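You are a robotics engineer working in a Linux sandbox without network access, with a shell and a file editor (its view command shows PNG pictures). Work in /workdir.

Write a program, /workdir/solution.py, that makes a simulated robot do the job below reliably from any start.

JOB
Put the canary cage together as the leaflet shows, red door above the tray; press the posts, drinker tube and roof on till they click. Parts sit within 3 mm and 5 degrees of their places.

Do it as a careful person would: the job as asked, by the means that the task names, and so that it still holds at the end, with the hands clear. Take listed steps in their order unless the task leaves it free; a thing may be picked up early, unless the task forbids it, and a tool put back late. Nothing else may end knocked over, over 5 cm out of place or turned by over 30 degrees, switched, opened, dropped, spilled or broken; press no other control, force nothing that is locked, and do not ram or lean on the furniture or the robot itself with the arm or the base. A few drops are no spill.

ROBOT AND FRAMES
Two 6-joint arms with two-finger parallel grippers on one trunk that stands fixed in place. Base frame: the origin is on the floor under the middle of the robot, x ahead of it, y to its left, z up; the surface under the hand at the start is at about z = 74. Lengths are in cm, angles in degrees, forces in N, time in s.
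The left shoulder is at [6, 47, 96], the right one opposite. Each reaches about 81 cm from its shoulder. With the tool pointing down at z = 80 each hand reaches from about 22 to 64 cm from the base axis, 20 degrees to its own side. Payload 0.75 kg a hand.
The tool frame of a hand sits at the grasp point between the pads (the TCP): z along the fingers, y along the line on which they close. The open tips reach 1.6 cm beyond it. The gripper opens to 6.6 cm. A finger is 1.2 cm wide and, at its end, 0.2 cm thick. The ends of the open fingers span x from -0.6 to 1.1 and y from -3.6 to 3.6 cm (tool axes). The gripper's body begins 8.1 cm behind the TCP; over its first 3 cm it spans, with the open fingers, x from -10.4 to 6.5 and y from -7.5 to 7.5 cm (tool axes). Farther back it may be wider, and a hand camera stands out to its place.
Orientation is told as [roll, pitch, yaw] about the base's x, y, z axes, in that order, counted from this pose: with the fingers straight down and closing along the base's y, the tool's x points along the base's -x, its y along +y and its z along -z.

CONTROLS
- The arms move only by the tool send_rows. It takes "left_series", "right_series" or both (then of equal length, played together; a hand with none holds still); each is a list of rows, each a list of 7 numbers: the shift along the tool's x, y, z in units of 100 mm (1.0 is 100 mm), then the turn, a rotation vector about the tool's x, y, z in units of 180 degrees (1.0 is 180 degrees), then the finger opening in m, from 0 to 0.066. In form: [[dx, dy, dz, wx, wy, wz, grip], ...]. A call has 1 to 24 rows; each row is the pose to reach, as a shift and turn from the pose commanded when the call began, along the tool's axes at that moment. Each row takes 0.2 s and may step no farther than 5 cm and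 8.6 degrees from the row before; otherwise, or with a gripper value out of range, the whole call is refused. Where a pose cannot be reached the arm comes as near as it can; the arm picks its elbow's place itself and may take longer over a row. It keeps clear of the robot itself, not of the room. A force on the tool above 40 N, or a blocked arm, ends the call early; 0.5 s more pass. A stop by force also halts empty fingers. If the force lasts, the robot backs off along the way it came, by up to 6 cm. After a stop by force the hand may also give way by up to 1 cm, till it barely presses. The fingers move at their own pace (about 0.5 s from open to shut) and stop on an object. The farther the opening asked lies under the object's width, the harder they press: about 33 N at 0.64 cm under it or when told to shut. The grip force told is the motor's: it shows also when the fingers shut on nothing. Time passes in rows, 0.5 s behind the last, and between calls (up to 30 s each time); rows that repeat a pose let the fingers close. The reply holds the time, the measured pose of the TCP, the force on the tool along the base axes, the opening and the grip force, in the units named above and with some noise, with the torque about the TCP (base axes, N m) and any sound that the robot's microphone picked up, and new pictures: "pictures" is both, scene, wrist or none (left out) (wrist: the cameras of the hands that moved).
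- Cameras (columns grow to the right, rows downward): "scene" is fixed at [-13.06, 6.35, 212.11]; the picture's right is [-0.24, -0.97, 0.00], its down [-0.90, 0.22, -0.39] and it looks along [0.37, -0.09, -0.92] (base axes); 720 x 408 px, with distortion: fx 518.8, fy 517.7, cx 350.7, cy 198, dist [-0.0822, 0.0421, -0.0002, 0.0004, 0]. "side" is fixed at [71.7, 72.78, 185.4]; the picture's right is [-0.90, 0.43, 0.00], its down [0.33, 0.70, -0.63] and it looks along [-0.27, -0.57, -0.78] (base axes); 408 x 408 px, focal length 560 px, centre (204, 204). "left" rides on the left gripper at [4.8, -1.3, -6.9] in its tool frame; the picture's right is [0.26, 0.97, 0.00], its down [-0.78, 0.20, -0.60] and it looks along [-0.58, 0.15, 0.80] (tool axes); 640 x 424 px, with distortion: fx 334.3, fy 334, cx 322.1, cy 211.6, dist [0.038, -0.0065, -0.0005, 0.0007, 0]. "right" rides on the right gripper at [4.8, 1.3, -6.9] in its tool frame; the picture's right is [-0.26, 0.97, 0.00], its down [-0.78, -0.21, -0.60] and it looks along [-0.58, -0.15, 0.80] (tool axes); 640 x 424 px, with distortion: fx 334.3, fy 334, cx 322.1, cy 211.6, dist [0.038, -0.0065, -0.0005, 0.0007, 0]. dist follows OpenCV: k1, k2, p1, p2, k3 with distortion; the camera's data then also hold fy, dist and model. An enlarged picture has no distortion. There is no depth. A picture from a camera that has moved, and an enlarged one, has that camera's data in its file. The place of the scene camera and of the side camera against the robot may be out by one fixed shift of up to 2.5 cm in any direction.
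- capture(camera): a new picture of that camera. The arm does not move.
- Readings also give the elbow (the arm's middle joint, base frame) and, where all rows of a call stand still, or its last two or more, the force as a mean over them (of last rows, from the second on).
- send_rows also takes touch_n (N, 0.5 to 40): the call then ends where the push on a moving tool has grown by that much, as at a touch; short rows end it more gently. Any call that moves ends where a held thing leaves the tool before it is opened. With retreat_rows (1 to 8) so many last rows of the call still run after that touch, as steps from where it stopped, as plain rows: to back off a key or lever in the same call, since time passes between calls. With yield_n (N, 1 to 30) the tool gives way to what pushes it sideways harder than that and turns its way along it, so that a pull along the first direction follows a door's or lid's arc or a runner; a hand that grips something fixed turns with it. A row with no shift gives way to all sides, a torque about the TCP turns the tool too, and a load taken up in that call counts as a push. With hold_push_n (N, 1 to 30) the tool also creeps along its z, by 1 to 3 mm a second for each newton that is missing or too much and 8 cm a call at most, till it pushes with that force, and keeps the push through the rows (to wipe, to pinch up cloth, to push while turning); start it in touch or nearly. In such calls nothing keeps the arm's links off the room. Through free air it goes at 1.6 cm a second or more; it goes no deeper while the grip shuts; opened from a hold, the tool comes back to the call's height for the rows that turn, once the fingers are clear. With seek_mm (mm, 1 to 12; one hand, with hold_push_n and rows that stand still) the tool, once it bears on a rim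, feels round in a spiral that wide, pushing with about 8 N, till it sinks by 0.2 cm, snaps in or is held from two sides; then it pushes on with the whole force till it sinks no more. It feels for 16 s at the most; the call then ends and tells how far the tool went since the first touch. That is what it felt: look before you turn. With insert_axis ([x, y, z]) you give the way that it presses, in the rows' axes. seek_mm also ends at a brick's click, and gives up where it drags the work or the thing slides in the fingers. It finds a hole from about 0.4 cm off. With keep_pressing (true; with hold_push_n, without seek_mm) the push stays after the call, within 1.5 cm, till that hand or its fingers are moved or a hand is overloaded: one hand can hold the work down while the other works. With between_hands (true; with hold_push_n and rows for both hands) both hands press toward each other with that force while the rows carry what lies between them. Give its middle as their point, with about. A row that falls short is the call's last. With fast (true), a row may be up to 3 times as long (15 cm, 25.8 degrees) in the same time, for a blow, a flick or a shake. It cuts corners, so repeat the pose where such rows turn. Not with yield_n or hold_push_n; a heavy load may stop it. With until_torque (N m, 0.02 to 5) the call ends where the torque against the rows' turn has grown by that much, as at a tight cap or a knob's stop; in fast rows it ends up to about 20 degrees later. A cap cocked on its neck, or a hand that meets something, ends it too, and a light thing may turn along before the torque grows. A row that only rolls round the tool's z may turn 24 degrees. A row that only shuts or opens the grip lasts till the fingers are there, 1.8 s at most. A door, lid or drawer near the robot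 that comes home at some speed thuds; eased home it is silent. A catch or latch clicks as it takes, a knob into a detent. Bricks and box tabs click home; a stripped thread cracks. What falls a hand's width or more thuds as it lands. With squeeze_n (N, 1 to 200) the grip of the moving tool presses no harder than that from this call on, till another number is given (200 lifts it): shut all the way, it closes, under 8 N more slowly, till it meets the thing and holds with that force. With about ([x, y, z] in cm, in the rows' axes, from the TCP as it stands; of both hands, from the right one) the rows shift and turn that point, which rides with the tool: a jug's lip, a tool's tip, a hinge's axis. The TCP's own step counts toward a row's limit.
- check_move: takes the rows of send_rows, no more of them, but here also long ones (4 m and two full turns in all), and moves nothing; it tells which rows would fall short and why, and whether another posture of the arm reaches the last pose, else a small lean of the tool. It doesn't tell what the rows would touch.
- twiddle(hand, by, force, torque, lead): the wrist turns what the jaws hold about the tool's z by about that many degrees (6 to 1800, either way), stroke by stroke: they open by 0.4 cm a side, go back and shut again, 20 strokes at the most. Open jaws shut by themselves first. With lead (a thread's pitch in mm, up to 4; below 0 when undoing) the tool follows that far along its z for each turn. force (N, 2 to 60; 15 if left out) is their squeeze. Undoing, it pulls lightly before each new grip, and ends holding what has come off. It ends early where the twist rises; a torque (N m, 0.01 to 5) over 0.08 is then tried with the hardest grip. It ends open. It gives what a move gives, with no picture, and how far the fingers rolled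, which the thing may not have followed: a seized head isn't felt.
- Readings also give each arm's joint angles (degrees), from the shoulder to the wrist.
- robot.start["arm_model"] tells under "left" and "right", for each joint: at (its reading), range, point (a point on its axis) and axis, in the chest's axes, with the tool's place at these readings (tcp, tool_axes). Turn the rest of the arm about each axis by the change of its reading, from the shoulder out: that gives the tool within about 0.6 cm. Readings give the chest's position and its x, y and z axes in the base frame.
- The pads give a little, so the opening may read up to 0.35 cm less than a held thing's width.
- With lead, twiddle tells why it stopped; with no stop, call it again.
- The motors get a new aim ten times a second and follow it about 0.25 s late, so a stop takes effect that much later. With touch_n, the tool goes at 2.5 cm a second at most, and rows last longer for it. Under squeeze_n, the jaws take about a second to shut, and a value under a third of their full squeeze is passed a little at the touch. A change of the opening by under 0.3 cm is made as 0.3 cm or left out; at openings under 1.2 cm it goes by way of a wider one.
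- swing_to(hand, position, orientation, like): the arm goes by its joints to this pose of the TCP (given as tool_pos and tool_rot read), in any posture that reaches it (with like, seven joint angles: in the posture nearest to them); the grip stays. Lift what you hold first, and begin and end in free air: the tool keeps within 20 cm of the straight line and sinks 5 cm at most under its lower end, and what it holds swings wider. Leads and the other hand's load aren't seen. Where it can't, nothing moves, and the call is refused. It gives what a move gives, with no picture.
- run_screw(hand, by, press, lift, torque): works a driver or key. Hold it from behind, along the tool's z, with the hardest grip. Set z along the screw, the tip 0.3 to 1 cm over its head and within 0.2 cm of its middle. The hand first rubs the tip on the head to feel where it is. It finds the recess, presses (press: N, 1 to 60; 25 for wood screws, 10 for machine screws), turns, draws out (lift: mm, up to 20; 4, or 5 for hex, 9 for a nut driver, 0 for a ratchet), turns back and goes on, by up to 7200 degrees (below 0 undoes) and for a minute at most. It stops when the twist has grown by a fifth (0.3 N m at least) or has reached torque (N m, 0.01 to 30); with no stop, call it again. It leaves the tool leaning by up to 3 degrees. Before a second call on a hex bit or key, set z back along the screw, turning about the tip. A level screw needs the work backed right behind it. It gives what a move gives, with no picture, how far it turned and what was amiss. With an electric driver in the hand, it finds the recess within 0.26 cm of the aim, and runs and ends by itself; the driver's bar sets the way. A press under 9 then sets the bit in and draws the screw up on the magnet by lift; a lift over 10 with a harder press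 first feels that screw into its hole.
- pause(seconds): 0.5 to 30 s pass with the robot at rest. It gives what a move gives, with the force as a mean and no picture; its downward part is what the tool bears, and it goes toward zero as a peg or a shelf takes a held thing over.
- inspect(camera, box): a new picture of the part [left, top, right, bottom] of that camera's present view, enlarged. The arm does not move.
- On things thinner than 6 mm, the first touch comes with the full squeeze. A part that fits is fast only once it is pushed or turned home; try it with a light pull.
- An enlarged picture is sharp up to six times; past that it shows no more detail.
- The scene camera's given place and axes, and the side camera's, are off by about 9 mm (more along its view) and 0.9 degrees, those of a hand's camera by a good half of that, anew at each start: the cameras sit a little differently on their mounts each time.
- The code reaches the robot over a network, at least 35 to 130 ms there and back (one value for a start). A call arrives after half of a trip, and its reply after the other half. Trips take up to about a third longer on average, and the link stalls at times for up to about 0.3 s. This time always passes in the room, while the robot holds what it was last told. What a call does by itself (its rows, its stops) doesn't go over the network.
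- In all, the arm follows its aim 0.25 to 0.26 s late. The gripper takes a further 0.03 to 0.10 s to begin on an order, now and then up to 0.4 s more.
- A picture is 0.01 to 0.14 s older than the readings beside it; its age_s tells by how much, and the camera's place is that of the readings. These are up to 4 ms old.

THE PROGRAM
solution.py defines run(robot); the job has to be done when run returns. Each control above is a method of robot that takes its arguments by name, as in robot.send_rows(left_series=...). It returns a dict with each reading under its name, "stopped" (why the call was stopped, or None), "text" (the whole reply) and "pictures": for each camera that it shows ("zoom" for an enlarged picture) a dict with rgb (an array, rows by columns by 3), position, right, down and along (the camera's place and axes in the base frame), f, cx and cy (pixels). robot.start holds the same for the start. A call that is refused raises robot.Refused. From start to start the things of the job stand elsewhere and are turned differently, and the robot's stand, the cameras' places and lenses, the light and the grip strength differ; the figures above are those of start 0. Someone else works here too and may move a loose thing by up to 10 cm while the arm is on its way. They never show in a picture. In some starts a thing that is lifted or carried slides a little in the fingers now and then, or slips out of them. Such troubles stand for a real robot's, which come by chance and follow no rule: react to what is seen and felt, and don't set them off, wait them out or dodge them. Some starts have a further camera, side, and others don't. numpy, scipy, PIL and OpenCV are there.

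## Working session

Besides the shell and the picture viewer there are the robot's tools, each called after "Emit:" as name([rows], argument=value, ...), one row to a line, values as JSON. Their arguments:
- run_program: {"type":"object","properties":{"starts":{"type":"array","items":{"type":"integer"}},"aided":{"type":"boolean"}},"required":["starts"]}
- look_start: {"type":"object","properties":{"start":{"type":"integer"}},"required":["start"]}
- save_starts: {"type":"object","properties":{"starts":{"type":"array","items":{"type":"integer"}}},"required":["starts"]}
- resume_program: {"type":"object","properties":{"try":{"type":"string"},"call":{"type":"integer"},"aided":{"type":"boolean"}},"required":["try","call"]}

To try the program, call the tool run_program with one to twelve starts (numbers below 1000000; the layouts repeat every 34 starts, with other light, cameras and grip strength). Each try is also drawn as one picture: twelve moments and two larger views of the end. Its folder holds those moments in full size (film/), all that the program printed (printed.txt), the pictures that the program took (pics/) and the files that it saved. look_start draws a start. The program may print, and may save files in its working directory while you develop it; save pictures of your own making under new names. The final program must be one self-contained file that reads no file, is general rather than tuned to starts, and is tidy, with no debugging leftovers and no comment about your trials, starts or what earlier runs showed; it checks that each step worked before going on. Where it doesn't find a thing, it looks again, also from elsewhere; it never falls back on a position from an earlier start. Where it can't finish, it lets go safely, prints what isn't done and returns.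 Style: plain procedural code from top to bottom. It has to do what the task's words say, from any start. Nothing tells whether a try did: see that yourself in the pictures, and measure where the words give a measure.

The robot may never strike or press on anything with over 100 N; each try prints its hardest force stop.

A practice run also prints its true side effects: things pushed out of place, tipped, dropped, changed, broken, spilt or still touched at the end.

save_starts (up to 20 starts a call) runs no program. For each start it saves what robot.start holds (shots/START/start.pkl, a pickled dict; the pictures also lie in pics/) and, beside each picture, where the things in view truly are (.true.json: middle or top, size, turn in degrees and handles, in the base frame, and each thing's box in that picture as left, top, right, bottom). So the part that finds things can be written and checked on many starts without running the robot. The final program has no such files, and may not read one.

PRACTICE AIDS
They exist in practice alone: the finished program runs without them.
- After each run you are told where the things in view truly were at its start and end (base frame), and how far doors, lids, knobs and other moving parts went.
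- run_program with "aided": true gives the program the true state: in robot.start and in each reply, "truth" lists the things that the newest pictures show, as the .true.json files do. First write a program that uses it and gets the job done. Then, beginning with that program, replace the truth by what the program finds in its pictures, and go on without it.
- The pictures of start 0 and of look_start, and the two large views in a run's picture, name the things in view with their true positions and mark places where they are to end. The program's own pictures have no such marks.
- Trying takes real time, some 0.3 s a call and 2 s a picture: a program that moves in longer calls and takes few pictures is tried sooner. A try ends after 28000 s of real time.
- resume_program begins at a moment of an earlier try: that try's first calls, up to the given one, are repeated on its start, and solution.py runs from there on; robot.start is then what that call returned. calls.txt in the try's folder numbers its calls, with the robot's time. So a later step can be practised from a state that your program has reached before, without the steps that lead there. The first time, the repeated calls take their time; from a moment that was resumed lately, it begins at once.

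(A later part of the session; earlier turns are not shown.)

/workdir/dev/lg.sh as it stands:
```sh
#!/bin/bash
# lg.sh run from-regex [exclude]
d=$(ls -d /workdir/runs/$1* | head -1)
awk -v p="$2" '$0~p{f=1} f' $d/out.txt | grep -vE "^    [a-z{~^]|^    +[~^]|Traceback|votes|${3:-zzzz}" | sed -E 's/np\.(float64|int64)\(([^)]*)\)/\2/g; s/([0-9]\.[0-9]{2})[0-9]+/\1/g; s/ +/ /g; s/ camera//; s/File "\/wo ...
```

```bash
cd /workdir/dev; cat src/m_run.py; cat src/j_hands.py
```

```text
# ---------------------------------------------------------------- the job

def get_ready():
    for hand in HANDS:
        take_aim(hand)
        run_path(hand, [raised(joints_now(hand), 15), rest_angles(hand)])
    missing = survey()
    for hand in HANDS:
        calibrate(hand)
        park(hand)
    for name in missing:
        find(name)
    state.site = site_for_cage()
    state.keep_free = apply(state.site, FLOOR_PLAN)


def stand_for(name):
    """Moves the base, if need be, to where the grille or the tray can be put in."""
    site = site_for(name)
    log("site", name, site[:3, 3], yaw_of(site), "moved", gap(site, pose_of("base")), "cage site", state.site[:3, 3])
    needed = apply(site, ROOM_FOR[name])
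    state.keep_free = np.vstack([needed, apply(state.site, FLOOR_PLAN)])
    if name == "tray" or gap(site, pose_of("base"))[0] > 0:
        make_room(needed, 3)
    move_base(site, 0.7)


def bring_over(name, hand):
    """Puts a part down on an arm's own side, with its front towards that arm."""
    spots = bare_spots(name)
    spots = spots[np.argsort(norm(spots - (30, 0.65 * SHOULDER[hand][1], TABLE), axis=1))[:5]]
    poses = [shift(*spot) @ turn("z", np.degrees(np.arctan2(*(spot - SHOULDER[hand])[1::-1])) - 90) for spot in spots]
    hand, route = fetch(name, np.array([[lift_of(name, pose), pose] for pose in poses]), None)
    put_down(hand, name, route[-1])


def stand_for_cage():
    """Moves the base to its site. While it is still low, each arm gets a feeder within its reach."""
    site = site_for_cage()
    state.keep_free = np.vstack([apply(pose, FLOOR_PLAN) for pose in (site, pose_of("base"))])
    make_room(apply(site, FLOOR_PLAN), 7)
    move_base(site, 1.5)
    state.keep_free = apply(pose_of("base"), FLOOR_PLAN)
    for hand in HANDS:
        name = min(("feeder 1", "feeder 2"), key=lambda name: norm(centre_of(name) - SHOULDER[hand]))
        if norm(centre_of(name) - SHOULDER[hand]) > 55:
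            bring_over(name, hand)
    close_tray()


def fit_next(kind):
    """Fits one more part of a kind: the farthest free seat comes first, with the part that suits it best."""
    names = [name for name in things if kind_of(name) == kind and name not in state.seated]
    taken = [pose[:3, 3] for name, pose in state.seated.items() if kind_of(name) == kind]
    seats = [seat for seat in SEATS[kind] if all(norm(seat[:3, 3] - place) > 3 for place in taken)]
    names = [name for name in names if holder_of(name)] or names
    seat = max(seats, key=lambda seat: (pose_of("base") @ seat)[0, 3] + 0.2 * norm((pose_of("base") @ seat)[:3, 3] - centre_of(names[0])))
    if kind in ("grille", "tray") and things[kind]["parent"] is None:
        stand_for(kind)
    if kind in ("clip panel", "door panel") and things[kind]["parent"] == "panel rack":
        bring_rack_near(kind)
    if len(names) > 1:
        routes = pose_of("base") @ routes_to(kind, seat)
        names.sort(key=lambda name: (plan_for(name, routes, 9.0 if kind == "end panel" else np.inf)["cost"], norm(centre_of(name) - routes[0, -1, :3, 3])))
    fit(names[0], seat)


def check_table():
    """Looks from above whether the loose things still are where they were, and seeks those that are not."""
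    astray = []
    for y in (-35, 20):
        pic = take_picture("scene", (42, y, TABLE), 32)
        names = [name for name in loose(things) if name not in RACKED and (centre_of(name)[1] < -8) == (y < 0)]
        astray += [name for name in names if sight(pic, name, 0.3) is False]
    for name in astray:
        if sight(take_picture("scene", centre_of(name), size_of(name) + 2), name, 0.3) is False:
            forget(name)
    for name, thing in things.items():
        if thing["shape"] is None and thing["parent"] is None and "camera" not in name:
            find(name)


def recover(trouble):
    """After a mishap: gives up what has fallen for lost, doubts what did not show, and frees the empty hands."""
    for hand, arm in arms.items():
        arm["needs"] = []
        if has_lost(hand):
            name, arm["holds"] = arm["holds"], None
            lose(name)
    for hand, arm in arms.items():
        if arm["holds"] is None:
            if clearance(hand, joints_now(hand), room_for(hand)) < 1:
                slide(hand, shift(z=2) @ pose_of(hand) @ shift(z=-3), free=False)
            park(hand)
    if isinstance(trouble, Astray):
        loosen(trouble.args[0], 0.5, 50 / size_of(trouble.args[0]))
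        state.faint.add(trouble.args[0])


def finish():
    close_tray()
    for hand in HANDS:
        park(hand, 60)


STEPS = ["ready", "grille", "tray", "tray home", "cage site", *["post"] * 4, "clip panel", "door panel", "rack",
         "end panel", "end panel", "perch", "perch", "cuttlebone", "foot", "feeder", "feeder", "tube", "roof", "finish"]
CHORES = {"ready": get_ready, "tray home": close_tray, "cage site": stand_for_cage,
          "rack": put_rack_back, "finish": finish}


def do_step(step):
    """Does a step of the job, and tries it again after a mishap."""
    trouble, state.faint = None, set()
    for _ in range(5):
        try:
            if trouble:
                print(f"{step}: {trouble}; trying again")
                recover(trouble)
            if trouble and step != "ready" or step not in ("ready", "tray home", "rack", "finish"):
                check_table()
            if isinstance(trouble, OutOfReach):
                empty_hands()
                if trouble.args[0] in loose(SMALL):
                    fetch(trouble.args[0], None)
            return CHORES[step]() if step in CHORES else fit_next(step)
        except (Trouble, state.robot.Refused) as error:
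            trouble = error
            checkpoint("trouble")
    raise trouble


def give_up():
    """Puts down what the hands hold, and draws them back."""
    for hand in HANDS:
        try:
            empty_hands()
            park(hand, 60)
        except (Trouble, state.robot.Refused) as trouble:
            print(f"The {hand} hand stays where it is: {trouble}")


def run(robot):
    begin(robot)
    for done, step in enumerate(STEPS):
        try:
            do_step(step)
        except Exception as trouble:
            give_up()
            print(f"Stopped: {trouble}. Not done: {', '.join(STEPS[done:])}")
            return
    print("The cage is put together.")


# ---------------------------------------------------------------- taking up, passing on and putting down

def centre_of(name):
    return apply(pose_of(name), middle_of(SHAPES[kind_of(name)]))


def size_of(name):
    return radius_of(SHAPES[kind_of(name)]) + 1.5


def glance(camera, name):
    return sight(take_picture(camera, centre_of(name), size_of(name)), name)


def go_to(hand, pose):
    q = joints_for(hand, pose)
    if q is None:
        raise Trouble(f"a place is out of the {hand} arm's reach")
    travel(hand, q)


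def find_again(name, hand):
    """Seeks a thing that doesn't show: from where the hand stands, and else all over the table.

    If it turns up in its old place, it only shows faintly from here, and less is asked of the next looks."""
    rack = things[name]["parent"]
    sought = rack if rack in RACKED and not glance(hand, rack) else name
    before = pose_of(name)
    forget(sought)
    if not spot([take_picture(hand)], sought, pose_of(sought)[:3, 3], 13):
        find(sought)
    if gap(before, pose_of(name))[0] < 1.5:
        state.faint.add(name)


def approach(hand, name, grasp, width):
    """Brings the open hand before a part and makes sure of where that is. False if the plan no longer fits."""
    pose, room = pose_of(name), close_room(hand, centre_of(name), name)
    opening = next((w for w in (width + 2.2, width + 1.7) if w < 6.6 and way_cost(hand, [pose @ grasp], w, room) < 1), width + 1.2)
    off = inv(pose) @ way_off(hand, pose @ grasp, opening, room)[1]
    far = blend(grasp, off, 1.8)
    reserve(hand, pose @ np.array([far, grasp]))
    arms[hand]["grip"] = min(opening, 6.6)
    go_to(hand, pose @ (far if way_cost(hand, [pose @ far], opening, room) < 1 else off))
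    seen = glance(hand, name)
    if not seen:
        loosen(name, 0.5, 3)
    spots = [(pose_of(name) @ grasp)[:3, 3]]
    axes = np.diag([0.7, 1, 0.7]) @ (pose_of(name) @ grasp)[:3, :3].T
    slide(hand, pose_of(name) @ off)
    movers = [OTHER[hand]] if arms[OTHER[hand]]["holds"] is None else []
    seen = any(measure([name], hand, spots, size_of(name), 0.16, movers, axes, 3)[name]) or seen
    if not seen and holder_of(name) is None:
        find_again(name, hand)
    elif not seen:
        raise Astray(name)
    room = close_room(hand, centre_of(name), name)
    return gap(pose, pose_of(name))[0] < 1.5 and gap(pose, pose_of(name))[1] < 12 and seen \
        and way_cost(hand, [pose_of(name) @ grasp], width + 1.0, {**room, "tight": 0}) < np.inf, off


def grip(hand, name, grasp, width):
    """Shuts the fingers on a part; their pads centre it and turn it to their faces."""
    off = untwist(inv(pose_of(hand)) @ pose_of(name) @ grasp)
    set_grip(hand, 0, 2)
    log("grip", hand, name, "width %.2f of %.2f" % (arms[hand]["width"], width), "off", off * [1, 1, 1, 57, 57, 57])
    if not max(width - 0.6, 0.35 * width) < arms[hand]["width"] < width + 0.45:
        set_grip(hand, width + 1.2)
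        return False
    cov = spread((0.15, 0.06, 0.15), (0.7, 2, 0.7), grasp) + spread(0, (0, 0, 4 * (name in ("foot", "cuttlebone"))))
    put_thing(name, hand, twist(off * [1, 0, 1, 0, 1, 0]) @ inv(grasp), cov)
    arms[hand].update(holds=name, span=width)
    return True


def let_go(hand, name):
    """Opens the fingers and draws the hand back from a part."""
    arm, room = arms[hand], {**close_room(hand, pose_of(hand)[:3, 3], name), "tight": -0.3}
    opening = next((w for w in (arm["span"] + 1.6, arm["span"] + 1.1) if way_cost(hand, [pose_of(hand)], w, room) < 1), arm["span"] + 0.7)
    set_grip(hand, opening, 2)
    arm["holds"] = None
    slide(hand, way_off(hand, pose_of(hand), opening, room)[1], 1.2, free=False)
    arm["needs"] = []


def take_hold(hand, name, grasp, width):
    """Grips a part where it is. False if that has to be planned anew."""
    ready, off = approach(hand, name, grasp, width)
    if not ready:
        return False
    settle(hand, pose_of(name) @ off, 0.25)
    slide(hand, pose_of(name) @ grasp, 1.2)
    settle(hand, pose_of(name) @ grasp, 0.15, tries=2)
    if grip(hand, name, grasp, width):
        return True
    slide(hand, pose_of(name) @ off)
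    loosen(name, 0.6, 8)
    return False


def pick(hand, name, grasp, width):
    """Takes a part up, or from the other hand. False if that has to be planned anew."""
    giver = things[name]["parent"]
    if not take_hold(hand, name, grasp, width):
        return False
    if giver in HANDS:
        let_go(giver, name)
    else:
        if giver in things:
            loosen(giver, (0.1, 0.1, 0), (0, 0, 0.4))
        slide(hand, lift_of(name, pose_of(name)) @ inv(things[name]["pose"]), 1.0, free=False)
    arms[hand]["needs"] = []
    glance(hand, name)
    return True


def put_down(hand, name, pose):
    """Sets the held part on the table."""
    back = inv(things[name]["pose"])
    reserve(hand, [lift_of(name, pose) @ back, pose @ back])
    go_to(hand, lift_of(name, pose) @ back)
    slide(hand, shift(z=0.6) @ pose @ back)
    slide(hand, shift(z=-0.25) @ pose @ back, 0.3, free=False)
    rest = max(rests_of(kind_of(name)), key=lambda rest: rest[2, :3] @ pose[2, :3])
    put_thing(name, None, shift(*(pose_of(name) - pose)[:2, 3]) @ pose, spread((0.4, 0.4, 0.04), (0.15, 0.15, 3), inv(rest)))
    let_go(hand, name)
    glance(hand, name)


def fetch(name, routes, against="base"):
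    """Gets a part into a hand so that it can go along one of the routes, and gives the hand and that route.

    Without routes, the part is only set aside."""
    stops = 0
    for _ in range(9):
        plan = plan_for(name, None if routes is None else pose_of(against) @ routes,
                        9.0 + 8 * stops + 3 * (holder_of(name) is not None))
        log("plan", name, {k: np.round(v[:3, 3], 1) if k == "stop" else round(float(v[0]), 1) if "hold" in k else v for k, v in plan.items()})
        if plan["cost"] == np.inf:
            raise OutOfReach(name)
        hand = plan["hand"]
        if holder_of(name) != hand:
            pick(hand, name, *plan["hold"][1:])
        elif "stop" not in plan:
            return hand, routes[plan["route"]]
        elif plan["stop"][2, 3] < TABLE + 10:
            put_down(hand, name, plan["stop"])
            if routes is None:
                return None
            stops += 1
        else:
            park(OTHER[hand])
            go_to(hand, plan["stop"] @ plan["hold"][1])
            stops += pick(OTHER[hand], name, *plan["new hold"][1:])
    raise Trouble(f"the {kind_of(name)} could not be taken up")


def empty_hands():
    for hand in HANDS:
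        if arms[hand]["holds"] and not has_lost(hand):
            fetch(arms[hand]["holds"], None)
```

```bash
cd /workdir/dev; cat src/h_survey.py; cat src/i_plan.py
```

```text
# ---------------------------------------------------------------- finding things on the table

CELL, UNSEEN = 0.4, -0.25
PLAN = np.stack(np.meshgrid(np.arange(0, 104, CELL), np.arange(-88, 80, CELL), TABLE, indexing="ij"), -1)[:, :, 0]
MAIN = {"base": GREEN, "roof": GREEN, "post rack": GREEN, "panel rack": WHITE, "tray": WHITE, "grille": WHITE,
        "feeder": YELLOW, "foot": BLUE, "tube": PALE, "perch rack": PINE, "cuttlebone": WHITE, "post": GREEN,
        "clip panel": WHITE, "door panel": WHITE, "end panel": WHITE, "perch": PINE}
TWO_WAY = ("roof", "post rack", "grille", "cuttlebone", "post", "perch")
LOOK_ALIKES = {"post rack": [shift(y=5), shift(y=-5)], "feeder": [FLIPS["feeder"]], "tray": [shift(y=2) @ turn("z", 180)]}


def cells_of(points):
    return np.round((points[:, :2] - PLAN[0, 0, :2]) / CELL).astype(int)


def loose(names):
    return [name for name in names if name in things and things[name]["shape"] and things[name]["parent"] is None]


def lying(kind, *turns):
    """Poses in which a part rests on the table over the origin, one for each turn."""
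    corners = SHAPES[kind]["corners"]
    spots = [apply(pose, corners) for pose in turns]
    return [shift(*-(s.min(0) + s.max(0))[:2] / 2, -s[:, 2].min()) @ pose for s, pose in zip(spots, turns)]


@lru_cache(maxsize=None)
def rests_of(kind):
    """The poses in which a part can lie on the table; it starts in the first."""
    upright, sides = turn("x", 0), [turn("x", 90), turn("x", 180), turn("y", 90), turn("y", -90)]
    turns = {"tube": [sides[0], upright, sides[1]], "cuttlebone": [upright, sides[0]], "post": sides[:1], "feeder": [upright, *sides],
             "foot": [upright, *(turn("y", 90) @ turn("z", roll) for roll in (-12.5, -167.5))]}
    return lying(kind, *turns.get(kind, sides[:1] if kind.endswith("panel") else [upright]))


@lru_cache(maxsize=None)
def filled(rack, names):
    parts = [moved(post_solids() if rack == "post rack" else SHAPES[kind_of(name)]["solids"], RACKED[rack][name]) for name in names]
    unseen = [moved(SHAPES[kind_of(name)]["unseen"], RACKED[rack][name]) for name in names]
    return make_shape(SHAPES[rack]["solids"] + sum(parts, []), 0.5, sum(unseen, []))


def left_in(rack):
    return tuple(name for name in RACKED.get(rack, ()) if name not in things or things[name]["parent"] == rack)


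def look_of(kind):
    """The shape by which a thing is first found: a rack with its parts in it."""
    return filled(kind, left_in(kind)) if kind in RACKED else SHAPES[kind]


def table_view(pics, colour, without):
    """One camera's pictures laid on the table's plane: how well each cell suits a thing of a colour, and its surround."""
    eye = pose_of(pics[0]["camera"])
    rays = apply(inv(eye), PLAN)
    bodies = [(shape.get("whole", shape), pose) for shape, pose in bodies_from(eye, without)]
    met = first_hit(bodies, rays[::2, ::2].reshape(-1, 3))[1].reshape(rays[::2, ::2].shape[:2])
    hidden = cv2.dilate(np.kron((met >= 0) & ((met != WOOD) | (colour == PINE)), np.ones((2, 2), "u1")), np.ones((3, 3)))
    inner, outer = np.full(hidden.shape, UNSEEN, "f4"), np.full(hidden.shape, 0.2, "f4")
    for pic in pics:
        pixels = project(pic, rays)
        shown = (hidden == 0) & (rays[..., 2] > 1) & (pixels > 0).all(2) & (pixels < pic["size"] - 1).all(2)
        if shown.any():
            blur = 0.3 * CELL * pic["f"][0] / np.median(rays[..., 2][shown])
            own, wood = (sample(cv2.GaussianBlur(pic["tints"][c], (0, 0), blur), pixels)[shown] for c in (colour, WOOD))
            inner[shown], outer[shown] = 2 * own - 1, 0.8 * wood + 0.2 - 1.6 * own
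    return inner, outer


def outline(shape, middle, pose, colour, spot, half):
    """The cells round middle that the shape's solids of one colour cover as seen from spot, and those next to them."""
    masks = np.zeros((2, 6 * half + 3, 6 * half + 3), "u1")
    solids, points = shape["whole"]["solids"], apply(pose, shape["whole"]["corners"]) + middle
    flat = spot[:2] + (points[:, :2] - spot[:2]) * (spot[2] - TABLE) / np.maximum(spot[2] - points[:, 2:], 2)
    cells = np.round(((flat - middle[:2]) / CELL + half)[:, ::-1] * 24 + 8).astype("i4")
    first = 0
    for k, part in enumerate(solids):
        own = part["colour"] == (WOOD if colour == PINE else colour) and k < len(shape["solids"])
        corners, first = cells[first:first + len(part["points"])], first + len(part["points"])
        cv2.fillConvexPoly(masks[int(own)], cv2.convexHull(corners), 255, shift=3)
    rest, inside = (cv2.resize(mask, (2 * half + 1,) * 2, interpolation=cv2.INTER_AREA).astype("f4") / 255 for mask in masks)
    inside = inside ** 2
    return inside, (cv2.dilate(inside, np.ones((9, 9))) - cv2.dilate(inside, np.ones((3, 3)))) * (1 - 0.7 * rest)


def search(pics, name, near=None, within=0.0):
    """Poses on the table at which a thing might show in one camera's pictures, the best first.

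    Near a given point they differ in their turn; else they lie at different places."""
    kind, spot = kind_of(name), pose_of(pics[0]["camera"])[:3, 3]
    shape, colour = look_of(kind), MAIN[kind]
    views = table_view(pics, colour, family_of(name))
    if kind in ("post rack", "panel rack"):
        views = cv2.dilate(views[0], np.ones((2, 2))), views[1]
    size = int(2 * radius_of(shape) / CELL) | 1
    zone = (PLAN[..., 0] > 10) & (PLAN[..., 0] < 72) if near is None else norm(PLAN[..., :2] - near[:2], axis=2) < within
    zone &= cv2.blur((views[0] > 0).astype("f4"), (size, size)) > min(0.03, 35 / size ** 2)
    zone &= cv2.blur((views[1] > 0.6).astype("f4"), (max(size + 12, 55),) * 2) > 0.15
    rests = rests_of(kind) if name in things else rests_of(kind)[:1]
    side, found = 40 if spot[2] > TABLE + 80 else 20, []
    for i, j, rest in itertools.product(range(0, PLAN.shape[0], side), range(0, PLAN.shape[1], side), rests):
        cells = np.argwhere(zone[i:i + side, j:j + side]) + (i, j)
        if not len(cells):
            continue
        (top, left), (bottom, right) = cells.min(0), cells.max(0) + 1
        middle, corners = PLAN[(top + bottom - 1) // 2, (left + right - 1) // 2], apply(rest, shape["corners"])
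        grow = (spot[2] - TABLE) / max(spot[2] - TABLE - corners[:, 2].max(), 8)
        half = int((norm(corners[:, :2], axis=1).max() * grow + norm(middle[:2] - spot[:2]) * (grow - 1)) / CELL) + 6
        maps = [np.pad(view, half)[top:bottom + 2 * half, left:right + 2 * half] for view in views]
        for yaw in range(0, 180 if kind in TWO_WAY else 360, 6 if kind == "panel rack" else 10 if size > 25 else 20):
            pose = turn("z", yaw) @ rest
            kernels = outline(shape, middle, pose, colour, spot, half)
            inside = cv2.matchTemplate(maps[0], kernels[0] / (kernels[0].sum() + 1e-6), cv2.TM_CCORR)
            if inside.max() < (-0.9 if size > 25 else -0.7):
                break
            if inside.max() < -0.4:
                continue
            around = cv2.matchTemplate(maps[1], kernels[1] / (kernels[1].sum() + 1e-6), cv2.TM_CCORR)
            score = np.where(zone[top:bottom, left:right], np.minimum(inside, around) * 0.6 + (inside + around) * 0.2, -1)
            a, b = np.unravel_index(score.argmax(), score.shape)
            found.append((score[a, b], shift(*PLAN[top + a, left + b]) @ pose))
    best = []
    for _, pose in sorted(found, key=lambda option: -option[0]):
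        if len(best) < 5 and all(gap(pose, other)[0] > 6 or near is not None and gap(pose, other)[1] > 35 for other in best):
            best.append(pose)
    return best


def likeliest(pic, name, candidates):
    """Fits each candidate pose in a picture, then the look-alikes of the best.

    Gives the fit with most to show for it, and its share of edges found."""
    eye, shape = pose_of(pic["camera"]), look_of(kind_of(name))
    others = bodies_from(eye, family_of(name))

    def fitted(pose):
        upright = frame(pose[:3, :3].T, middle_of(shape))
        cov = spread((0.5, 0.5, 0.3), (1, 1, 5 if radius_of(shape) > 5 else 12), upright)
        found, _, share, length = best_fit(pic, shape, inv(eye) @ pose, cov, others)
        return (share - 0.3) * np.sqrt(length), eye @ found, share

    best = max(map(fitted, candidates), key=lambda fit: fit[0])
    return max([best] + [fitted(best[1] @ way) for way in LOOK_ALIKES.get(kind_of(name), ())], key=lambda fit: fit[0])[1:]


def put_on_table(pic, name, found):
    """Starts anew with a thing that a picture shows at about this pose, resting on the table."""
    kind, known = kind_of(name), name == "base" and "tray" in state.seated
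    if known and gap(found, pose_of(name))[1] > 90:
        found = found @ FLIPS[name]
    rest = max(rests_of(kind), key=lambda rest: rest[2, :3] @ found[2, :3])
    pose = shift(*(found @ inv(rest))[:2, 3], TABLE) @ turn("z", yaw_of(found @ inv(rest))) @ rest
    add_thing(name, look_of(kind), None, pose, spread((4, 4, 0.04), (0.15, 0.15, 15), inv(rest)))
    things[name]["votes"] = SURE * known
    for part in left_in(name):
        forget(part)
    sight(pic, name, 0.2, found)
    things[name]["shape"] = SHAPES[kind]
    for part in left_in(name):
        slack = ((0.3, 0.05, 0.04), (1.5, 0.2, 0.2)) if "panel" in name else ((0.08, 0.08, 0.04), (0.5, 0.5, 1))
        add_thing(part, SHAPES[kind_of(part)], name, RACKED[name][part], spread(*slack))


def spot(pics, name, near=None, within=0.0):
    """Seeks a thing in the pictures that a camera has just taken, and checks the likely places in enlarged ones."""
    camera, shape, finds = pics[0]["camera"].split()[0], look_of(kind_of(name)), []
    for place in search(pics, name, near, within)[:1 if near is not None else 4]:
        focus = apply(place, middle_of(shape))
        pic = take_picture(camera, focus, radius_of(shape) + 3)
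        found, share = likeliest(pic, name, [place] + search([pic], name, focus, 3.0))
        finds.append((share, len(finds), pic, found))
        if share > 0.5:
            break
    log("spot", camera, name, [round(float(f[0]), 2) for f in finds])
    if not finds or max(finds)[0] < 0.42:
        return False
    put_on_table(max(finds)[2], name, max(finds)[3])
    return True


def overview():
    """Pictures of the whole table from the scene camera, with the free arms drawn back."""
    for hand in HANDS:
        if arms[hand]["holds"] is None:
            park(hand, 105)
    return [take_picture("scene"), *(take_picture("scene", (42, y, TABLE), 32) for y in (-35, 20))]


def forget(name):
    if name in things:
        things[name]["shape"] = None


def lose(name):
    """Gives a thing up for lost, somewhere on the table."""
    if name in things:
        put_thing(name, None, pose_of(name), spread(3, 20))
        forget(name)


def find(name):
    """Finds a thing anywhere on the table: from above, and else with the hands' cameras, place by place."""
    before = pose_of(name)[:3, 3] if name in things else None
    lose(name)
    if spot(overview(), name):
        return
    places = [(x, y, TABLE) for x in (20, 42) for y in (-50, -25, 0, 25, 45)]
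    for place in places if before is None else [before] + sorted(places, key=lambda place: norm(place - before)):
        hand = min(HANDS, key=lambda hand: norm(SHOULDER[hand] - place) + 100 * (arms[hand]["holds"] is not None))
        views = viewpoints(hand, np.array(place), 14, room_for(hand), (50, 65))
        path = next(filter(None, (find_path(hand, q, room_for(hand)) for _, q in views[:5])), None)
        if path:
            run_path(hand, path)
            if spot([take_picture(hand)], name, np.array(place), 22):
                return
    raise Trouble(f"the {kind_of(name)} was not found")


def map_table(pics):
    """Notes how far each cell lies inside the table's edge, and points over whatever else stands at its back and sides."""
    inner, outer = table_view(pics, BLACK, ())
    top = cv2.morphologyEx((outer > 0.7).astype("u1"), cv2.MORPH_OPEN, np.ones((7, 7)))
    _, labels, sizes, _ = cv2.connectedComponentsWithStats(top)
    cells = np.argwhere((labels > 0) & (sizes[labels, 4] > 0.3 * sizes[1:, 4].max()))
    cells = np.vstack([cells, *(cells_of(apply(pose_of(name), things[name]["shape"]["corners"])) for name in loose(things))])
    top = cv2.fillConvexPoly(np.zeros_like(top), cv2.convexHull(cells[:, ::-1].astype("i4")), 1)
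    state.table = cv2.distanceTransform(top, cv2.DIST_L2, 5) * CELL
    strange = cv2.morphologyEx(((outer < 0.5) & (inner != UNSEEN)).astype("u1"), cv2.MORPH_OPEN, np.ones((11, 11)))
    strange &= (PLAN[..., 0] > 58) | (np.abs(PLAN[..., 1]) > 70) & (PLAN[..., 0] > 20)
    rim = (strange > cv2.erode(strange, np.ones((9, 9)))) & (PLAN[..., 0] < 85)
    state.clutter = np.vstack([PLAN[::4, ::4][rim[::4, ::4]] + (0, 0, z) for z in range(1, 28, 2)])


def survey():
    pics = overview()
    names = ["base", "roof", "post rack", "tray", "panel rack", "grille", "feeder 1", "feeder 2", "foot", "perch rack",
             "tube", "cuttlebone"]
    missing = [name for name in names if not spot(pics, name)]
    map_table(pics)
    return missing


def calibrate(hand):
    """Looks at the base from several postures, which tells how the arm's joints and its camera are off."""
    focus, slot = apply(pose_of("base"), (0, 0, 3)), arms[hand]["offset slot"]
    views = [q for _, q in viewpoints(hand, focus, 12, room_for(hand), (35, 55, 75), 20)]
    good = 0
    while views and good < 3:
        left = [np.trace(cov_after(hand, ["base"], focus, 12, q)[slot, slot]) * (1 + 0.05 * effort(joints_now(hand), q)) for q in views]
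        path = find_path(hand, views.pop(int(np.argmin(left))), room_for(hand))
        if path:
            run_path(hand, path)
            good += bool(sight(take_picture(hand, focus, 13), "base"))
    if not good:
        raise Trouble(f"the {hand} hand's camera does not find the base")


# ---------------------------------------------------------------- where the parts go, and how they can be held

CLIP_SEAT, DOOR_SEAT = shift(0, 6, 4.6) @ turn("z", 180), shift(0, -6, 4.6)
SEATS = {"grille": [shift(z=2.6)], "tray": [shift(0, -2.4, 0.34)], "clip panel": [CLIP_SEAT], "door panel": [DOOR_SEAT],
         "post": [shift(x, y, 4.6) for x in (-10, 10) for y in (-6, 6)],
         "end panel": [shift(10 * s, 0, 4.6) @ turn("z", 90 * s) for s in (-1, 1)],
         "perch": [shift(x, 0, 11.6) for x in (-4.5, 4.5)], "cuttlebone": [CLIP_SEAT @ shift(0, 0.8, 8.2)],
         "foot": [DOOR_SEAT @ shift(7.17, -1.85, 2.1)], "tube": [shift(z=3.4)],
         "feeder": [shift(11.45 * s, 0, 5.9) @ turn("z", 90 * s) for s in (-1, 1)], "roof": [shift(z=18.7)]}

# The ways by which a part may come to its seat, as poses against the seat; it is let go at the last.
PANEL_WAY = [[shift(z=16.2), shift(z=8), shift()]]
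LEANING = shift(z=-3.5) @ turn("x", -8) @ shift(z=3.5)
CORNERED = [shift(8.9 - inset, 5.1 - inset, z) @ turn("y", 5) @ turn("x", -8.5) @ shift(-8.9, -5.1)
            for inset, z in ((0.8, 3.4), (0.52, 2.7), (-0.6, 0.05))]
WAYS = {"base": [[shift(z=2.5), shift()]], "post": [[shift(z=3.2), shift()]], "roof": [[shift(z=3), shift()]],
< truncated lines 276-298 >
...flip in (0, 180) for back in backs]


def all_pinches(kind):
    if kind == "base":
        return sum([pinches((x, 6.3 * s, 4.2), 0, 2.2, 30, 0.2 * abs(x), backs=(0.7,)) for s in (-1, 1) for x in (-5, 0, 5)]
                   + [pinches((10.2 * s, 0, 4.2), 90, 2.4, 30, 1.5, backs=(0.7,)) for s in (-1, 1)], [])
    if kind == "tray":
        return pinches((0, -6.45, 1), 90, 2.4, 75) + sum([pinches((8.15 * s, y, 0.8), 90, 0.3, 60, 1 - 0.2 * y, backs=(1.1,)) for s in (-1, 1) for y in (-1.5, 0.5)], []) \
            + pinches((0, -5.1, 1.3), 0, 0.6, 45, 1, shift(2.8)) + pinches((0, -5.1, 1.3), 0, 0.6, 45, 1, shift(-2.8))
    if kind == "post":
        return sum([pinches((0, 0, z), yaw, 2.5 if yaw % 90 else 1.8, 105, 0.05 * z + 3 * bool(yaw % 90), backs=(0.2,))
                    for z in (4, 7, 10, 12.6) for yaw in (0, 45, 90, 135)], [])
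    if "panel" in kind:
        half = 5.5 if kind == "end panel" else 9.5
        return sum([pinches((x, 0, 13.3), 0, 0.4, 75, 0.35 * abs(x), backs=(0.3,)) for x in np.linspace(2 - half, half - 2, 5)], [])
    if kind == "perch":
        return sum([pinches((0, y, 0), 90, 1.2, 60, 0.3 * abs(y), turn("y", roll)) for y in (-2, 0, 2) for roll in range(-30, 31, 15)], [])
    if kind == "cuttlebone":
        return sum([pinches((0, 0, z), 90, 3.1, 105, 0.2 * z) + pinches((0, 0, z), 0, 1, 105, 0.2 * z) for z in (0.5, 1.8)], [])
    if kind == "foot":
        return sum([pinches((0, 0, 2), yaw, 3, 90, abs(yaw - 90) / 30, backs=(0.5, 1.05)) for yaw in range(0, 180, 10)], []) \
            + pinches((0, 1.15, 2.9), 0, 5.3, 90, 5, backs=(1.1, 1.5))
    if kind == "feeder":
        return sum([pinches((0, -0.4, z), 90, 4.4, 90, 0.1 * z) for z in (2, 3)], []) + pinches((0, -1.87, 3.3), 0, 0.25, 60, 1) \
            + sum([pinches((2.07 * s, -0.4, 3.3), 90, 0.25, 45, 1.5) for s in (-1, 1)], []) \
            + pinches((0, -0.4, 1.3), 0, 3.2, 105, 5, backs=(0.6,))
    if kind == "tube":
        return sum([pinches((0, 0, 3.6), yaw, 2.78, 120, backs=(0.5, 1.0)) for yaw in range(0, 180, 15)], [])
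    return pinches((0, 0, 1.4), 90, 0.56, 75) if kind == "grille" else pinches((0, 0, 6.25), 0, 1.26, 75)


def hand_gap(pose, width, points):
    """The least gap (cm, up to 1) between points and a hand at a pose; the body is given a wider berth."""
    shape, local = hand_shape(round(width, 1)), apply(inv(pose), points)
    local = local[((local > shape["corners"].min(0) - 1.5) & (local < shape["corners"].max(0) + 1.5)).all(1)]
    return min(1.0, (outside(shape, local).min(1) - BERTH).min()) if len(local) else 1.0


@lru_cache(maxsize=None)
def grasps_of(kind):
    """The holds on a part: each is a cost, the tool's pose in the part's frame and the width between the pads."""
    return [(cost, pose, width) for pose, width, cost in all_pinches(kind)
            if min(hand_gap(pose, width + more, SHAPES[kind]["fine"]) for more in (0.3, 1.2)) > 0]


def close_room(hand, spot, name, planned=False):
    """What is in the way of an arm that moves a part, with closely set points near spot. The other arm will make room."""
    without = family_of(name)
    clouds = [apply(pose_of(other), thing["shape"]["fine"]) for other, thing in things.items()
              if thing["shape"] and other not in without and norm(pose_of(other)[:3, 3] - spot) < 45]
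    if holder_of(name) == OTHER[hand] and not planned:
        clouds.append(apply(pose_of(OTHER[hand]), hand_shape(round(arms[OTHER[hand]]["width"], 1))["fine"]))
    fine = np.vstack([*clouds, state.clutter])
    return {**room_for(hand, without, alone=True), "fine": fine[norm(fine - spot, axis=1) < 34], "known": {},
            "load": SHAPES[kind_of(name)]["corners"], "tight": -0.1 if holder_of(name) == hand else TIGHT}


def way_cost(hand, poses, width, room):
    """What it costs in closeness to things that the arm stands at these poses of its tool; infinite where it can't."""
    least = 1.0
    for pose in poses:
        key = round(width, 1), np.round(pose * 50).astype(int).tobytes()
        if key not in room["known"]:
            tips = apply(pose, hand_shape(round(width, 1))["corners"][:16])
            free = min(floor_gap(tips), hand_gap(pose, width, room["fine"]))
            q = joints_for(hand, pose) if free > room["tight"] else None
            room["known"][key] = -1 if q is None else min(free, clearance(hand, q, room, width, fingers=False) - 0.7)
        least = min(least, room["known"][key])
        if least <= room["tight"]:
            return np.inf
    return 4 * max(0.6 - least, 0)


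def way_strain(hand, poses):
    """The worst strain along poses of the tool (the last axis but two runs along the way)."""
    q = solve_joints(hand, poses)
    jump = np.abs(np.diff(q, axis=-2)).max((-1, -2))
    return np.where(jump < 70, strain(hand, q).max(-1), np.inf)


def way_off(hand, tool, width, room):
    """The best place for an open hand to come from to a grasp, or go to after it, with its cost."""
    offs = [tool @ shift(z=-4.5), shift(z=3.5) @ tool @ shift(z=-1.5), shift(z=5) @ tool]
    costs = []
    for off in offs:
        costs.append(0.7 * len(costs) + way_cost(hand, [blend(tool, off, 0.5), off], width, room)
                     + 0.3 * way_strain(hand, np.array([tool, off])))
        if costs[-1] < 1:
            break
    return min(costs), offs[int(np.argmin(costs))]


def lift_of(name, pose):
    """Where a part goes first when it is taken up: straight up, and out from under the deck."""
    kind = kind_of(name)
    under = DECK_EDGE + 1.5 - apply(pose, SHAPES[kind]["corners"])[:, 0].min()
    if ("panel" in kind or kind == "post") and pose[2, 2] > 0.9:
        return pose @ shift(z=3.2)
    return shift(max(under, 0), 0, 2 if under > 0 else 3.5 if kind == "cuttlebone" else 2.5) @ pose


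def stop_cost(hand, name, pose, grasp, width, room):
    """What it costs to take a part up, or put it down, at a pose."""
    cost = way_cost(hand, [pose @ grasp], width + 1.2, room)
    cost += cost < np.inf and way_cost(hand, [lift_of(name, pose) @ grasp], width, room)
    return cost + (cost < np.inf and way_off(hand, pose @ grasp, width + 1.2, room)[0])


def route_cost(hand, route, grasp, width, room):
    if floor_gap(apply(route[0], room["load"])) < 0.5:
        return np.inf
    cost = way_cost(hand, [route[-1] @ grasp], width + 0.7, room)
    cost += cost < np.inf and way_cost(hand, route[:-1] @ grasp, width, room)
    return cost + (cost < np.inf and way_off(hand, route[-1] @ grasp, width + 0.7, room)[0])


def holds_on(hand, name):
    """The grasps that a hand has or can get on a part where it is, each as (cost, pose in the part's frame, width)."""
    parent, pose = things[name]["parent"], pose_of(name)
    if parent in HANDS:
        return [(0.0, inv(things[name]["pose"]), arms[hand]["span"])] if parent == hand else []
    costs, poses, widths = (np.array(column) for column in zip(*grasps_of(kind_of(name))))
    costs = costs + way_strain(hand, np.stack([pose @ poses, lift_of(name, pose) @ poses], 1))
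    room = close_room(hand, pose[:3, 3], name)
    holds = [(costs[k] + stop_cost(hand, name, pose, poses[k], widths[k], room), poses[k], widths[k])
             for k in np.nonzero(costs < np.inf)[0]]
    return sorted([hold for hold in holds if hold[0] < np.inf], key=lambda hold: hold[0])


def routes_to(kind, seat):
    """For each way to a seat and each twin of the part, the part's poses along it."""
    return np.array([[seat @ step @ twin for step in way] for way in WAYS[kind] for twin in twins_of(kind)])


def seatings(hand, name, routes, holds, count=1):
    """The best pairs of a hold and a route (in the room's frame), each as (cost, hold, number of the route)."""
    if not holds:
        return []
    table = way_strain(hand, routes[:, None] @ np.array([hold[1] for hold in holds])[:, None]) + [hold[0] for hold in holds]
    room, found = close_room(hand, routes[0, -1, :3, 3], name, True), {}
    for r, k in zip(*np.unravel_index(np.argsort(table, axis=None), table.shape)):
        bound = sorted(option[0] for option in found.values())[count - 1] if len(found) >= count else np.inf
        if table[r, k] >= bound:
            break
        cost = table[r, k] + route_cost(hand, routes[r], *holds[k][1:], room)
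        if cost < found.get(k, [np.inf])[0]:
            found[k] = cost, holds[k], r
    return sorted(found.values(), key=lambda option: option[0])[:count]


def bare_spots(name):
    """Points on the table that are clear of all things but this one, and of the room that has to stay free."""
    spots = PLAN[55:140:5, 55:350:5].reshape(-1, 3)
    near = room_for(None, family_of(name), alone=True)["tree"].query(spots)[0]
    near = np.minimum(near, cKDTree(state.keep_free).query(spots)[0] - 4)
    size = radius_of(SHAPES[kind_of(name)])
    return spots[(near > size + 2) & (state.table[tuple(cells_of(spots).T)] > 0.7 * size + 2)]


def stops_for(name, aloft):
    """Poses in which a part can wait for a new grasp: on the table, or in the air between the hands."""
    kind, now = kind_of(name), pose_of(name)
    if aloft:
        leans = [turn("x", a) for a in (-30, 0, 30)] + [turn("y", a) for a in (-45, 45)] + [turn("x", 90), turn("y", 90)]
        spots, poses = [(x, y, z) for x in (28, 38) for y in (-10, 0, 10) for z in (102, 108)], leans
        poses = [pose @ shift(*-middle_of(SHAPES[kind])) for pose in poses]
    else:
        spots = bare_spots(name)
        spots = some_of(spots[np.argsort(norm(spots - (35, 0, TABLE), axis=1))], 45)
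        if kind == "feeder" and set(state.seated) == {"grille", "tray"}:
            spots += list(apply(pose_of("grille"), [(x, 0, 0.3) for x in (-4.5, 4.5)]))
        poses = sorted([rests_of(kind)[0] @ twin for twin in twins_of(kind)], key=lambda pose: -pose[2, :3] @ now[2, :3])[:1]
    return np.array([shift(*spot) @ turn("z", yaw) @ pose for spot in spots for yaw in range(0, 360, 20) for pose in poses]).reshape(-1, 4, 4)


def hands_apart(old, new):
    """For two lists of holds on one part: the gaps (cm, up to 1) between the two hands, both a little open."""
    clouds = [apply(pose, hand_shape(round(width + 1.2, 1))["fine"]) for _, pose, width in new]
    return np.array([[hand_gap(pose, width + 0.8, cloud) for cloud in clouds] for _, pose, width in old])


def pass_cost(stop, giver, old, taker, new, name, rooms):
    """What it costs to pass a part from one grasp to another at a stop."""
    cost, spot = 0.0, stop[:3, 3].round(-1)
    for hand, (_, grasp, width), (_, facing, span) in ((giver, old, new), (taker, new, old)):
        if (hand, *spot) not in rooms:
            rooms[(hand, *spot)] = close_room(hand, spot, name, True)
        room = rooms[(hand, *spot)]
        if stop[2, 3] < TABLE + 10:
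            cost += stop_cost(hand, name, stop, grasp, width, room)
        else:
            q, load = solve_joints(hand, stop @ grasp), apply(inv(grasp), SHAPES[kind_of(name)]["cloud"])
            bodies = arm_bodies(OTHER[hand], solve_joints(OTHER[hand], stop @ facing), span + 0.8)
            limbs = np.vstack([apply(pose, shape["cloud"]) for shape, pose in bodies[1:]])
            if not clearance(hand, q, {**room, "points": np.vstack([room["points"], limbs])}, width, load) > 2.5:
                return np.inf
            room = {**room, "known": {}, "fine": np.vstack([room["fine"], apply(bodies[0][1], bodies[0][0]["fine"])])}
            cost += way_off(hand, stop @ grasp, width + 1.0, room)[0]
        if cost == np.inf:
            break
    return cost


def some_of(items, count):
    """The first third of so many items, and the rest spread over what remains."""
    rest = range(count // 3, len(items))
    return list(items[:count // 3]) + [items[k] for k in rest[::len(rest) // (count - count // 3) + 1]]


def plan_relay(name, holds, routes, aloft):
    """The best stop between a hold that a hand can get and one that suits the routes; without routes, any will do."""
    stops, rooms, options = stops_for(name, aloft), {}, []
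    if not len(stops) or not any(holds.values()):
        return {"cost": np.inf}

    def usable(some):
        return [hold for hold in some if apply(stops[0] @ hold[1], hand_shape(round(hold[2] + 1.2, 1))["corners"])[:, 2].min() > TABLE + TIGHT]

    def table(hand, some):
        tools = stops[:, None] @ np.array([hold[1] for hold in some])
        after = tools @ shift(z=-4.5) if aloft else shift(z=3) @ tools
        return way_strain(hand, np.stack([tools, after], 2)) + [hold[0] for hold in some]

    every = usable(sorted(grasps_of(kind_of(name)), key=lambda hold: hold[0]))
    olds = {hand: some_of(usable(holds[hand]), 75) for hand in HANDS}
    news = {hand: some_of(every if routes is None else [(cost, *hold[1:]) for cost, hold, _ in seatings(hand, name, routes, every, 90)], 75)
            for hand in HANDS}
    tables = [{hand: table(hand, some[hand]) for hand in HANDS if some[hand]} for some in (olds, news)]
    far = norm(stops[:, :3, 3] - pose_of(name)[:3, 3], axis=1)[:, None] / 40
    for giver, taker in itertools.product(*tables):
        a, b = tables[0][giver], tables[1][taker]
        if aloft and giver != taker:
            apart = hands_apart(olds[giver], news[taker])
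            i, j = np.nonzero(apart > 0.5)
            total = a[:, i] + b[:, j] + far + 4 * (1 - apart[i, j])
            options += [(total[s, k], s, giver, i[k], taker, j[k]) for s in range(len(stops)) for k in np.argsort(total[s])[:2]]
        elif not aloft:
            options += [(a[s, i] + b[s, j] + far[s, 0], s, giver, i, taker, j)
                        for s in range(len(stops)) for i in np.argsort(a[s])[:2] for j in np.argsort(b[s])[:2]]
    best = {"cost": np.inf}
    for cost, s, giver, i, taker, j in sorted(options)[:1500]:
        if cost + 2.3 >= best["cost"]:
            break
        cost += 2 + pass_cost(stops[s], giver, olds[giver][i], taker, news[taker][j], name, rooms)
        if cost < best["cost"]:
            best = {"cost": cost, "hand": giver, "hold": olds[giver][i], "stop": stops[s], "new hold": news[taker][j]}
    return best


def plan_for(name, routes, direct):
    """How a part gets along one of the routes: straight away, or, if that costs too much, by way of a stop for a new grasp."""
    holds = {hand: holds_on(hand, name) for hand in HANDS}
    plans = [{"cost": cost, "hand": hand, "hold": hold, "route": r} for hand in HANDS if routes is not None
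             for cost, hold, r in seatings(hand, name, routes, holds[hand])] + [{"cost": np.inf}]
    slender = kind_of(name) in ("post", "perch") or "panel" in name
    if not slender and all(plan["cost"] > direct for plan in plans):
        plans.append(plan_relay(name, holds, routes, False))
    if name != "base" and routes is not None and all(plan["cost"] > direct for plan in plans):
        plans.append(plan_relay(name, holds, routes, True))
    return min(plans, key=lambda plan: plan["cost"])
```

```bash
cd /workdir/dev; grep -n "does not slide down" /workdir/runs/031_start1/out.txt | head; W=190 ./lg.sh 031_start1/ "held clip panel" "picture|look" | head -70
```

```text
447:clip panel: the clip panel does not slide down; trying again
474:clip panel: the clip panel does not slide down; trying again
499:clip panel: the clip panel does not slide down; trying again
527:clip panel: the clip panel does not slide down; trying again
568:    raise Trouble(f"the {job.kind} does not slide down")
569:dv.Trouble: the clip panel does not slide downawk: fatal: cannot open file `/workdir/runs/031_start1/calls.txt/out.txt' for reading: Not a directory
```

```bash
cd /workdir/dev; sed -i 's#ls -d /workdir/runs/$1\* | head -1#ls -d /workdir/runs/$1 2>/dev/null || ls -d /workdir/runs/$1* | head -1#' lg.sh; cat lg.sh | head -4; sed -n 400,475p /workdir/runs/031_start1/out.txt | sed -E 's/np\.(float64|int64)\(([^)]*)\)/\2/g; s/([0-9]\.[0-9]{2})[0-9]+/\1/g; s/ +/ /g' | cut -c1-200
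```

```text
#!/bin/bash
# lg.sh run from-regex [exclude]
d=$(ls -d /workdir/runs/$1 2>/dev/null || ls -d /workdir/runs/$1* | head -1)
awk -v p="$2" '$0~p{f=1} f' $d/out.txt | grep -vE "^    [a-z{~^]|^    +[~^]|Traceback|votes|${3:-zzzz}" | sed -E 's/np\.(float64|int64)\(([^)]*)\)/\2/g; s/([0-9]\.[0-9]{2})[0-9]+/\1/g; s/ +/ /g; s/ camera//; s/File "\/workdir\/dev\/(src\/)?//' | cut -c1-${W:-170}
 589.5 votes feeder 2 1038
 589.5 rack (2.54, 10, 8)
 602.9 sight left camera end panel 1: share 0.68 d2 0.6 [ 0.13 -0.01 0.01 0.41 -0.1 -0.32]
 604.4 sight left camera end panel 1: share 0.50 d2 2.6 [-0.04 0.08 0.13 -0.05 -0.05 -0.01]
 604.4 measure end panel 1 doubt 0.11 {'end panel 1': [True]}
 604.4 settle left 0.04
 606.4 settle left 0.18
 607.2 settle left 0.20
 609.3 grip left end panel 1 width 0.32 of 0.40 off [ 0.04 -0. -0.11 0.2 0.03 0. ]
 613.4 wider clip panel: share 0.48 -> 0.48 d2 4
 613.4 sight right camera clip panel: share 0.48 d2 4.0 [-0.43 0.25 0.1 -2.52 -0.08 1.33]
 613.4 wider door panel: share 0.43 -> 0.51 d2 4
 613.4 sight right camera door panel: share 0.43 d2 3.8 [-0.37 0. -0.03 -2.16 0.11 -0.28]
 613.4 wider end panel 2: share 0.37 -> 0.32 d2 9
 613.4 sight right camera end panel 2: share 0.37 d2 9.0 [-0.79 -0.03 0.02 0.5 -0.01 -0.82]
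 613.4 wider end panel 1: share 0.21 -> 0.21 d2 0
 613.4 sight right camera end panel 1: share 0.21 d2 0.3 [ 0.14 0.04 0.02 -0.13 0.01 -0.12]
 613.4 wider panel rack: share 0.31 -> 0.59 d2 3
 613.4 sight right camera panel rack: share 0.59 d2 2.7 [-0.44 0.61 -0.03 -0.12 0.06 -3.67]
 613.4 measure panel rack doubt 0.21 {'panel rack': [True], 'end panel 1': [False], 'end panel 2': [False], 'door panel': [False], 'clip panel': [True]}
 613.4 plan clip panel {'cost': 1.44, 'hand': 'left', 'hold': 0.4, 'route': 0}
 625.7 sight left camera clip panel: share 0.57 d2 1.1 [-0.17 -0.08 0.21 -0.34 0.1 0.16]
 627.3 measure clip panel doubt 0.15 {'clip panel': []}
 627.3 settle left 0.12
 628.8 settle left 0.07
 630.0 grip left clip panel width 0.32 of 0.40 off [ 0.02 -0.05 0.05 0.02 -0.06 0.06]
 631.4 sight left camera clip panel: share 0.58 d2 0.8 [ 0.03 -0.12 0.05 -0.56 -0.31 0.01]
 631.4 plan clip panel {'cost': 0.91, 'hand': 'left', 'hold': 0.0, 'route': 0}
 631.4 == checkpoint held clip panel cpu 213
 640.8 sight left camera base: share 0.84 d2 0.4 [ 0.04 0.01 -0.08 -0.03 0.06 0.09]
 640.8 sight scene camera base: share 0.75 d2 0.4 [-0.03 0.02 -0.04 0.03 -0.01 0.09]
 640.8 sight scene camera clip panel: share 0.58 d2 15.1 [ 0.15 0.12 -0.25 0.05 -0.03 0.01]
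 640.8 measure clip panel doubt 0.07 {'clip panel': [True], 'base': [True]}
 643.1 lead [ 0. 0. 15.6] miss [-0.12 0.03 -0.22] force [ 8.9 -11.1 4.3] width 0.32 ERR [ 0.07 -0.05 0.54] tilt 1
 643.1 settle left 0.14
 644.2 settle left 0.19
 645.1 settle left 0.15
 646.0 settle left 0.29
 646.8 settle left 0.25
 650.2 lead [ 0. 0. 12.8] miss [-0.04 -0.03 0.3 ] force [ 6.3 -8.6 3.1] width 0.32 ERR [ 0.08 -0.04 0.55] tilt 1
 653.7 lead [ 0. 0. -0.2] miss [-0.31 -0.13 0.71] force [1.5 0.1 6.2] width 0.32 ERR [0.07 0.04 0.46] tilt 0
 654.7 lead [0. 0. 1.51] miss [-0.13 0.01 -0.11] force [ 1.9 -1.8 -5.4] width 0.32 ERR [ 0.05 -0.06 0.55] tilt 1
 655.7 lead [ 0. 0. -0.5] miss [-0.41 -0.08 1.02] force [-0.1 0.6 8.9] width 0.32 ERR [0.13 0.01 0.47] tilt 0
 656.7 lead [0. 0. 1.52] miss [-0.16 -0.02 0.03] force [ 0.9 -0.7 -5.1] width 0.32 ERR [ 0.15 -0.03 0.51] tilt 0
 658.0 lead [ 0. 0. -0.8] miss [-0.62 -0.25 1.28] force [ 1.1 -0.7 10.3] width 0.32 ERR [0.19 0.15 0.43] tilt 1
 659.0 lead [0. 0. 1.48] miss [-0.24 -0. 0.02] force [ 1.9 -2.1 -4. ] width 0.32 ERR [0.13 0.05 0.56] tilt 0
 663.3 == checkpoint trouble cpu 215
clip panel: the clip panel does not slide down; trying again
 669.1 sight scene camera roof: share 0.85 d2 0.0 [ 0. 0. 0.02 -0. 0.01 -0.01]
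 669.1 sight scene camera feeder 1: share 0.66 d2 0.2 [ 0. -0. 0.01 -0.01 0.08 -0.03]
 669.1 votes feeder 1 288
 669.1 sight scene camera foot: share 0.75 d2 0.4 [ 0.02 0.01 0.35 0.02 -0.01 0.03]
 669.1 sight scene camera tube: share 0.90 d2 0.1 [ 0. -0.13 0.01 -0.01 -0.07 0. ]
 669.1 votes tube 621
 669.1 sight scene camera cuttlebone: share 0.80 d2 0.1 [ 0.01 0.01 0.07 0.05 -0. 0.01]
 669.1 sight scene camera base: share 0.52 d2 8.1 [ 0.05 0.04 0.03 0.01 0.01 -0.06]
 669.1 sight scene camera feeder 2: share 0.73 d2 0.3 [-0.09 -0.04 -0.18 -0.04 0.08 0.1 ]
 669.1 plan clip panel {'cost': 1.16, 'hand': 'left', 'hold': 0.0, 'route': 0}
 669.1 == checkpoint held clip panel cpu 216
 670.5 sight left camera base: share 0.82 d2 0.8 [ 0.06 0.12 -0.06 0.11 0.02 -0.07]
 670.5 sight scene camera base: share 0.74 d2 3.5 [ 0.04 0.08 -0.01 0.01 0.01 -0.15]
 670.5 sight scene camera clip panel: share 0.63 d2 9.5 [ 0.08 0.06 -0.28 0.17 -0.2 -0.19]
 670.5 measure clip panel doubt 0.06 {'clip panel': [True], 'base': [True]}
 673.0 lead [ 0. 0. 15.6] miss [0.07 0.11 0.07] force [ 9.1 -10.5 3.8] width 0.32 ERR [ 0.15 -0.05 0.53] tilt 1
 673.0 settle left 0.16
 673.8 settle left 0.12
 676.4 lead [ 0. 0. 12.8] miss [-0.05 0.07 0.19] force [ 5.5 -7.6 2. ] width 0.32 ERR [ 0.02 -0.13 0.55] tilt 0
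 679.9 lead [ 0. 0. -0.2] miss [-0.21 -0.09 0.67] force [ 1.3 -1.2 9.4] width 0.32 ERR [ 0.09 -0.01 0.52] tilt 0
 680.9 lead [0. 0. 1.47] miss [ 0.06 0.1 -0.05] force [ 1. -0.4 -4.1] width 0.32 ERR [-0.12 -0.16 0.47] tilt 0
 681.9 lead [ 0. 0. -0.5] miss [-0.26 -0.04 0.98] force [0.7 0. 9.2] width 0.32 ERR [ 0.03 -0.05 0.53] tilt 0
 683.0 lead [0. 0. 1.48] miss [-0.01 0.07 -0.27] force [-2. 2.4 -2.8] width 0.32 ERR [-0.04 -0.14 0.46] tilt 0
 684.2 lead [ 0. 0. -0.8] miss [-0.48 -0.17 1.26] force [ 0. 1.1 10.4] width 0.32 ERR [0.1 0.05 0.5 ] tilt 0
 685.2 lead [0. 0. 1.46] miss [-0.17 0.08 0.01] force [ 1.2 -0.8 -5. ] width 0.32 ERR [ 0.07 -0.06 0.51] tilt 0
 689.7 == checkpoint trouble cpu 217
clip panel: the clip panel does not slide down; trying again
 689.7 sight scene camera roof: share 0.85 d2 0.0 [ 0. 0. 0.02 -0. 0.01 -0.01]
```

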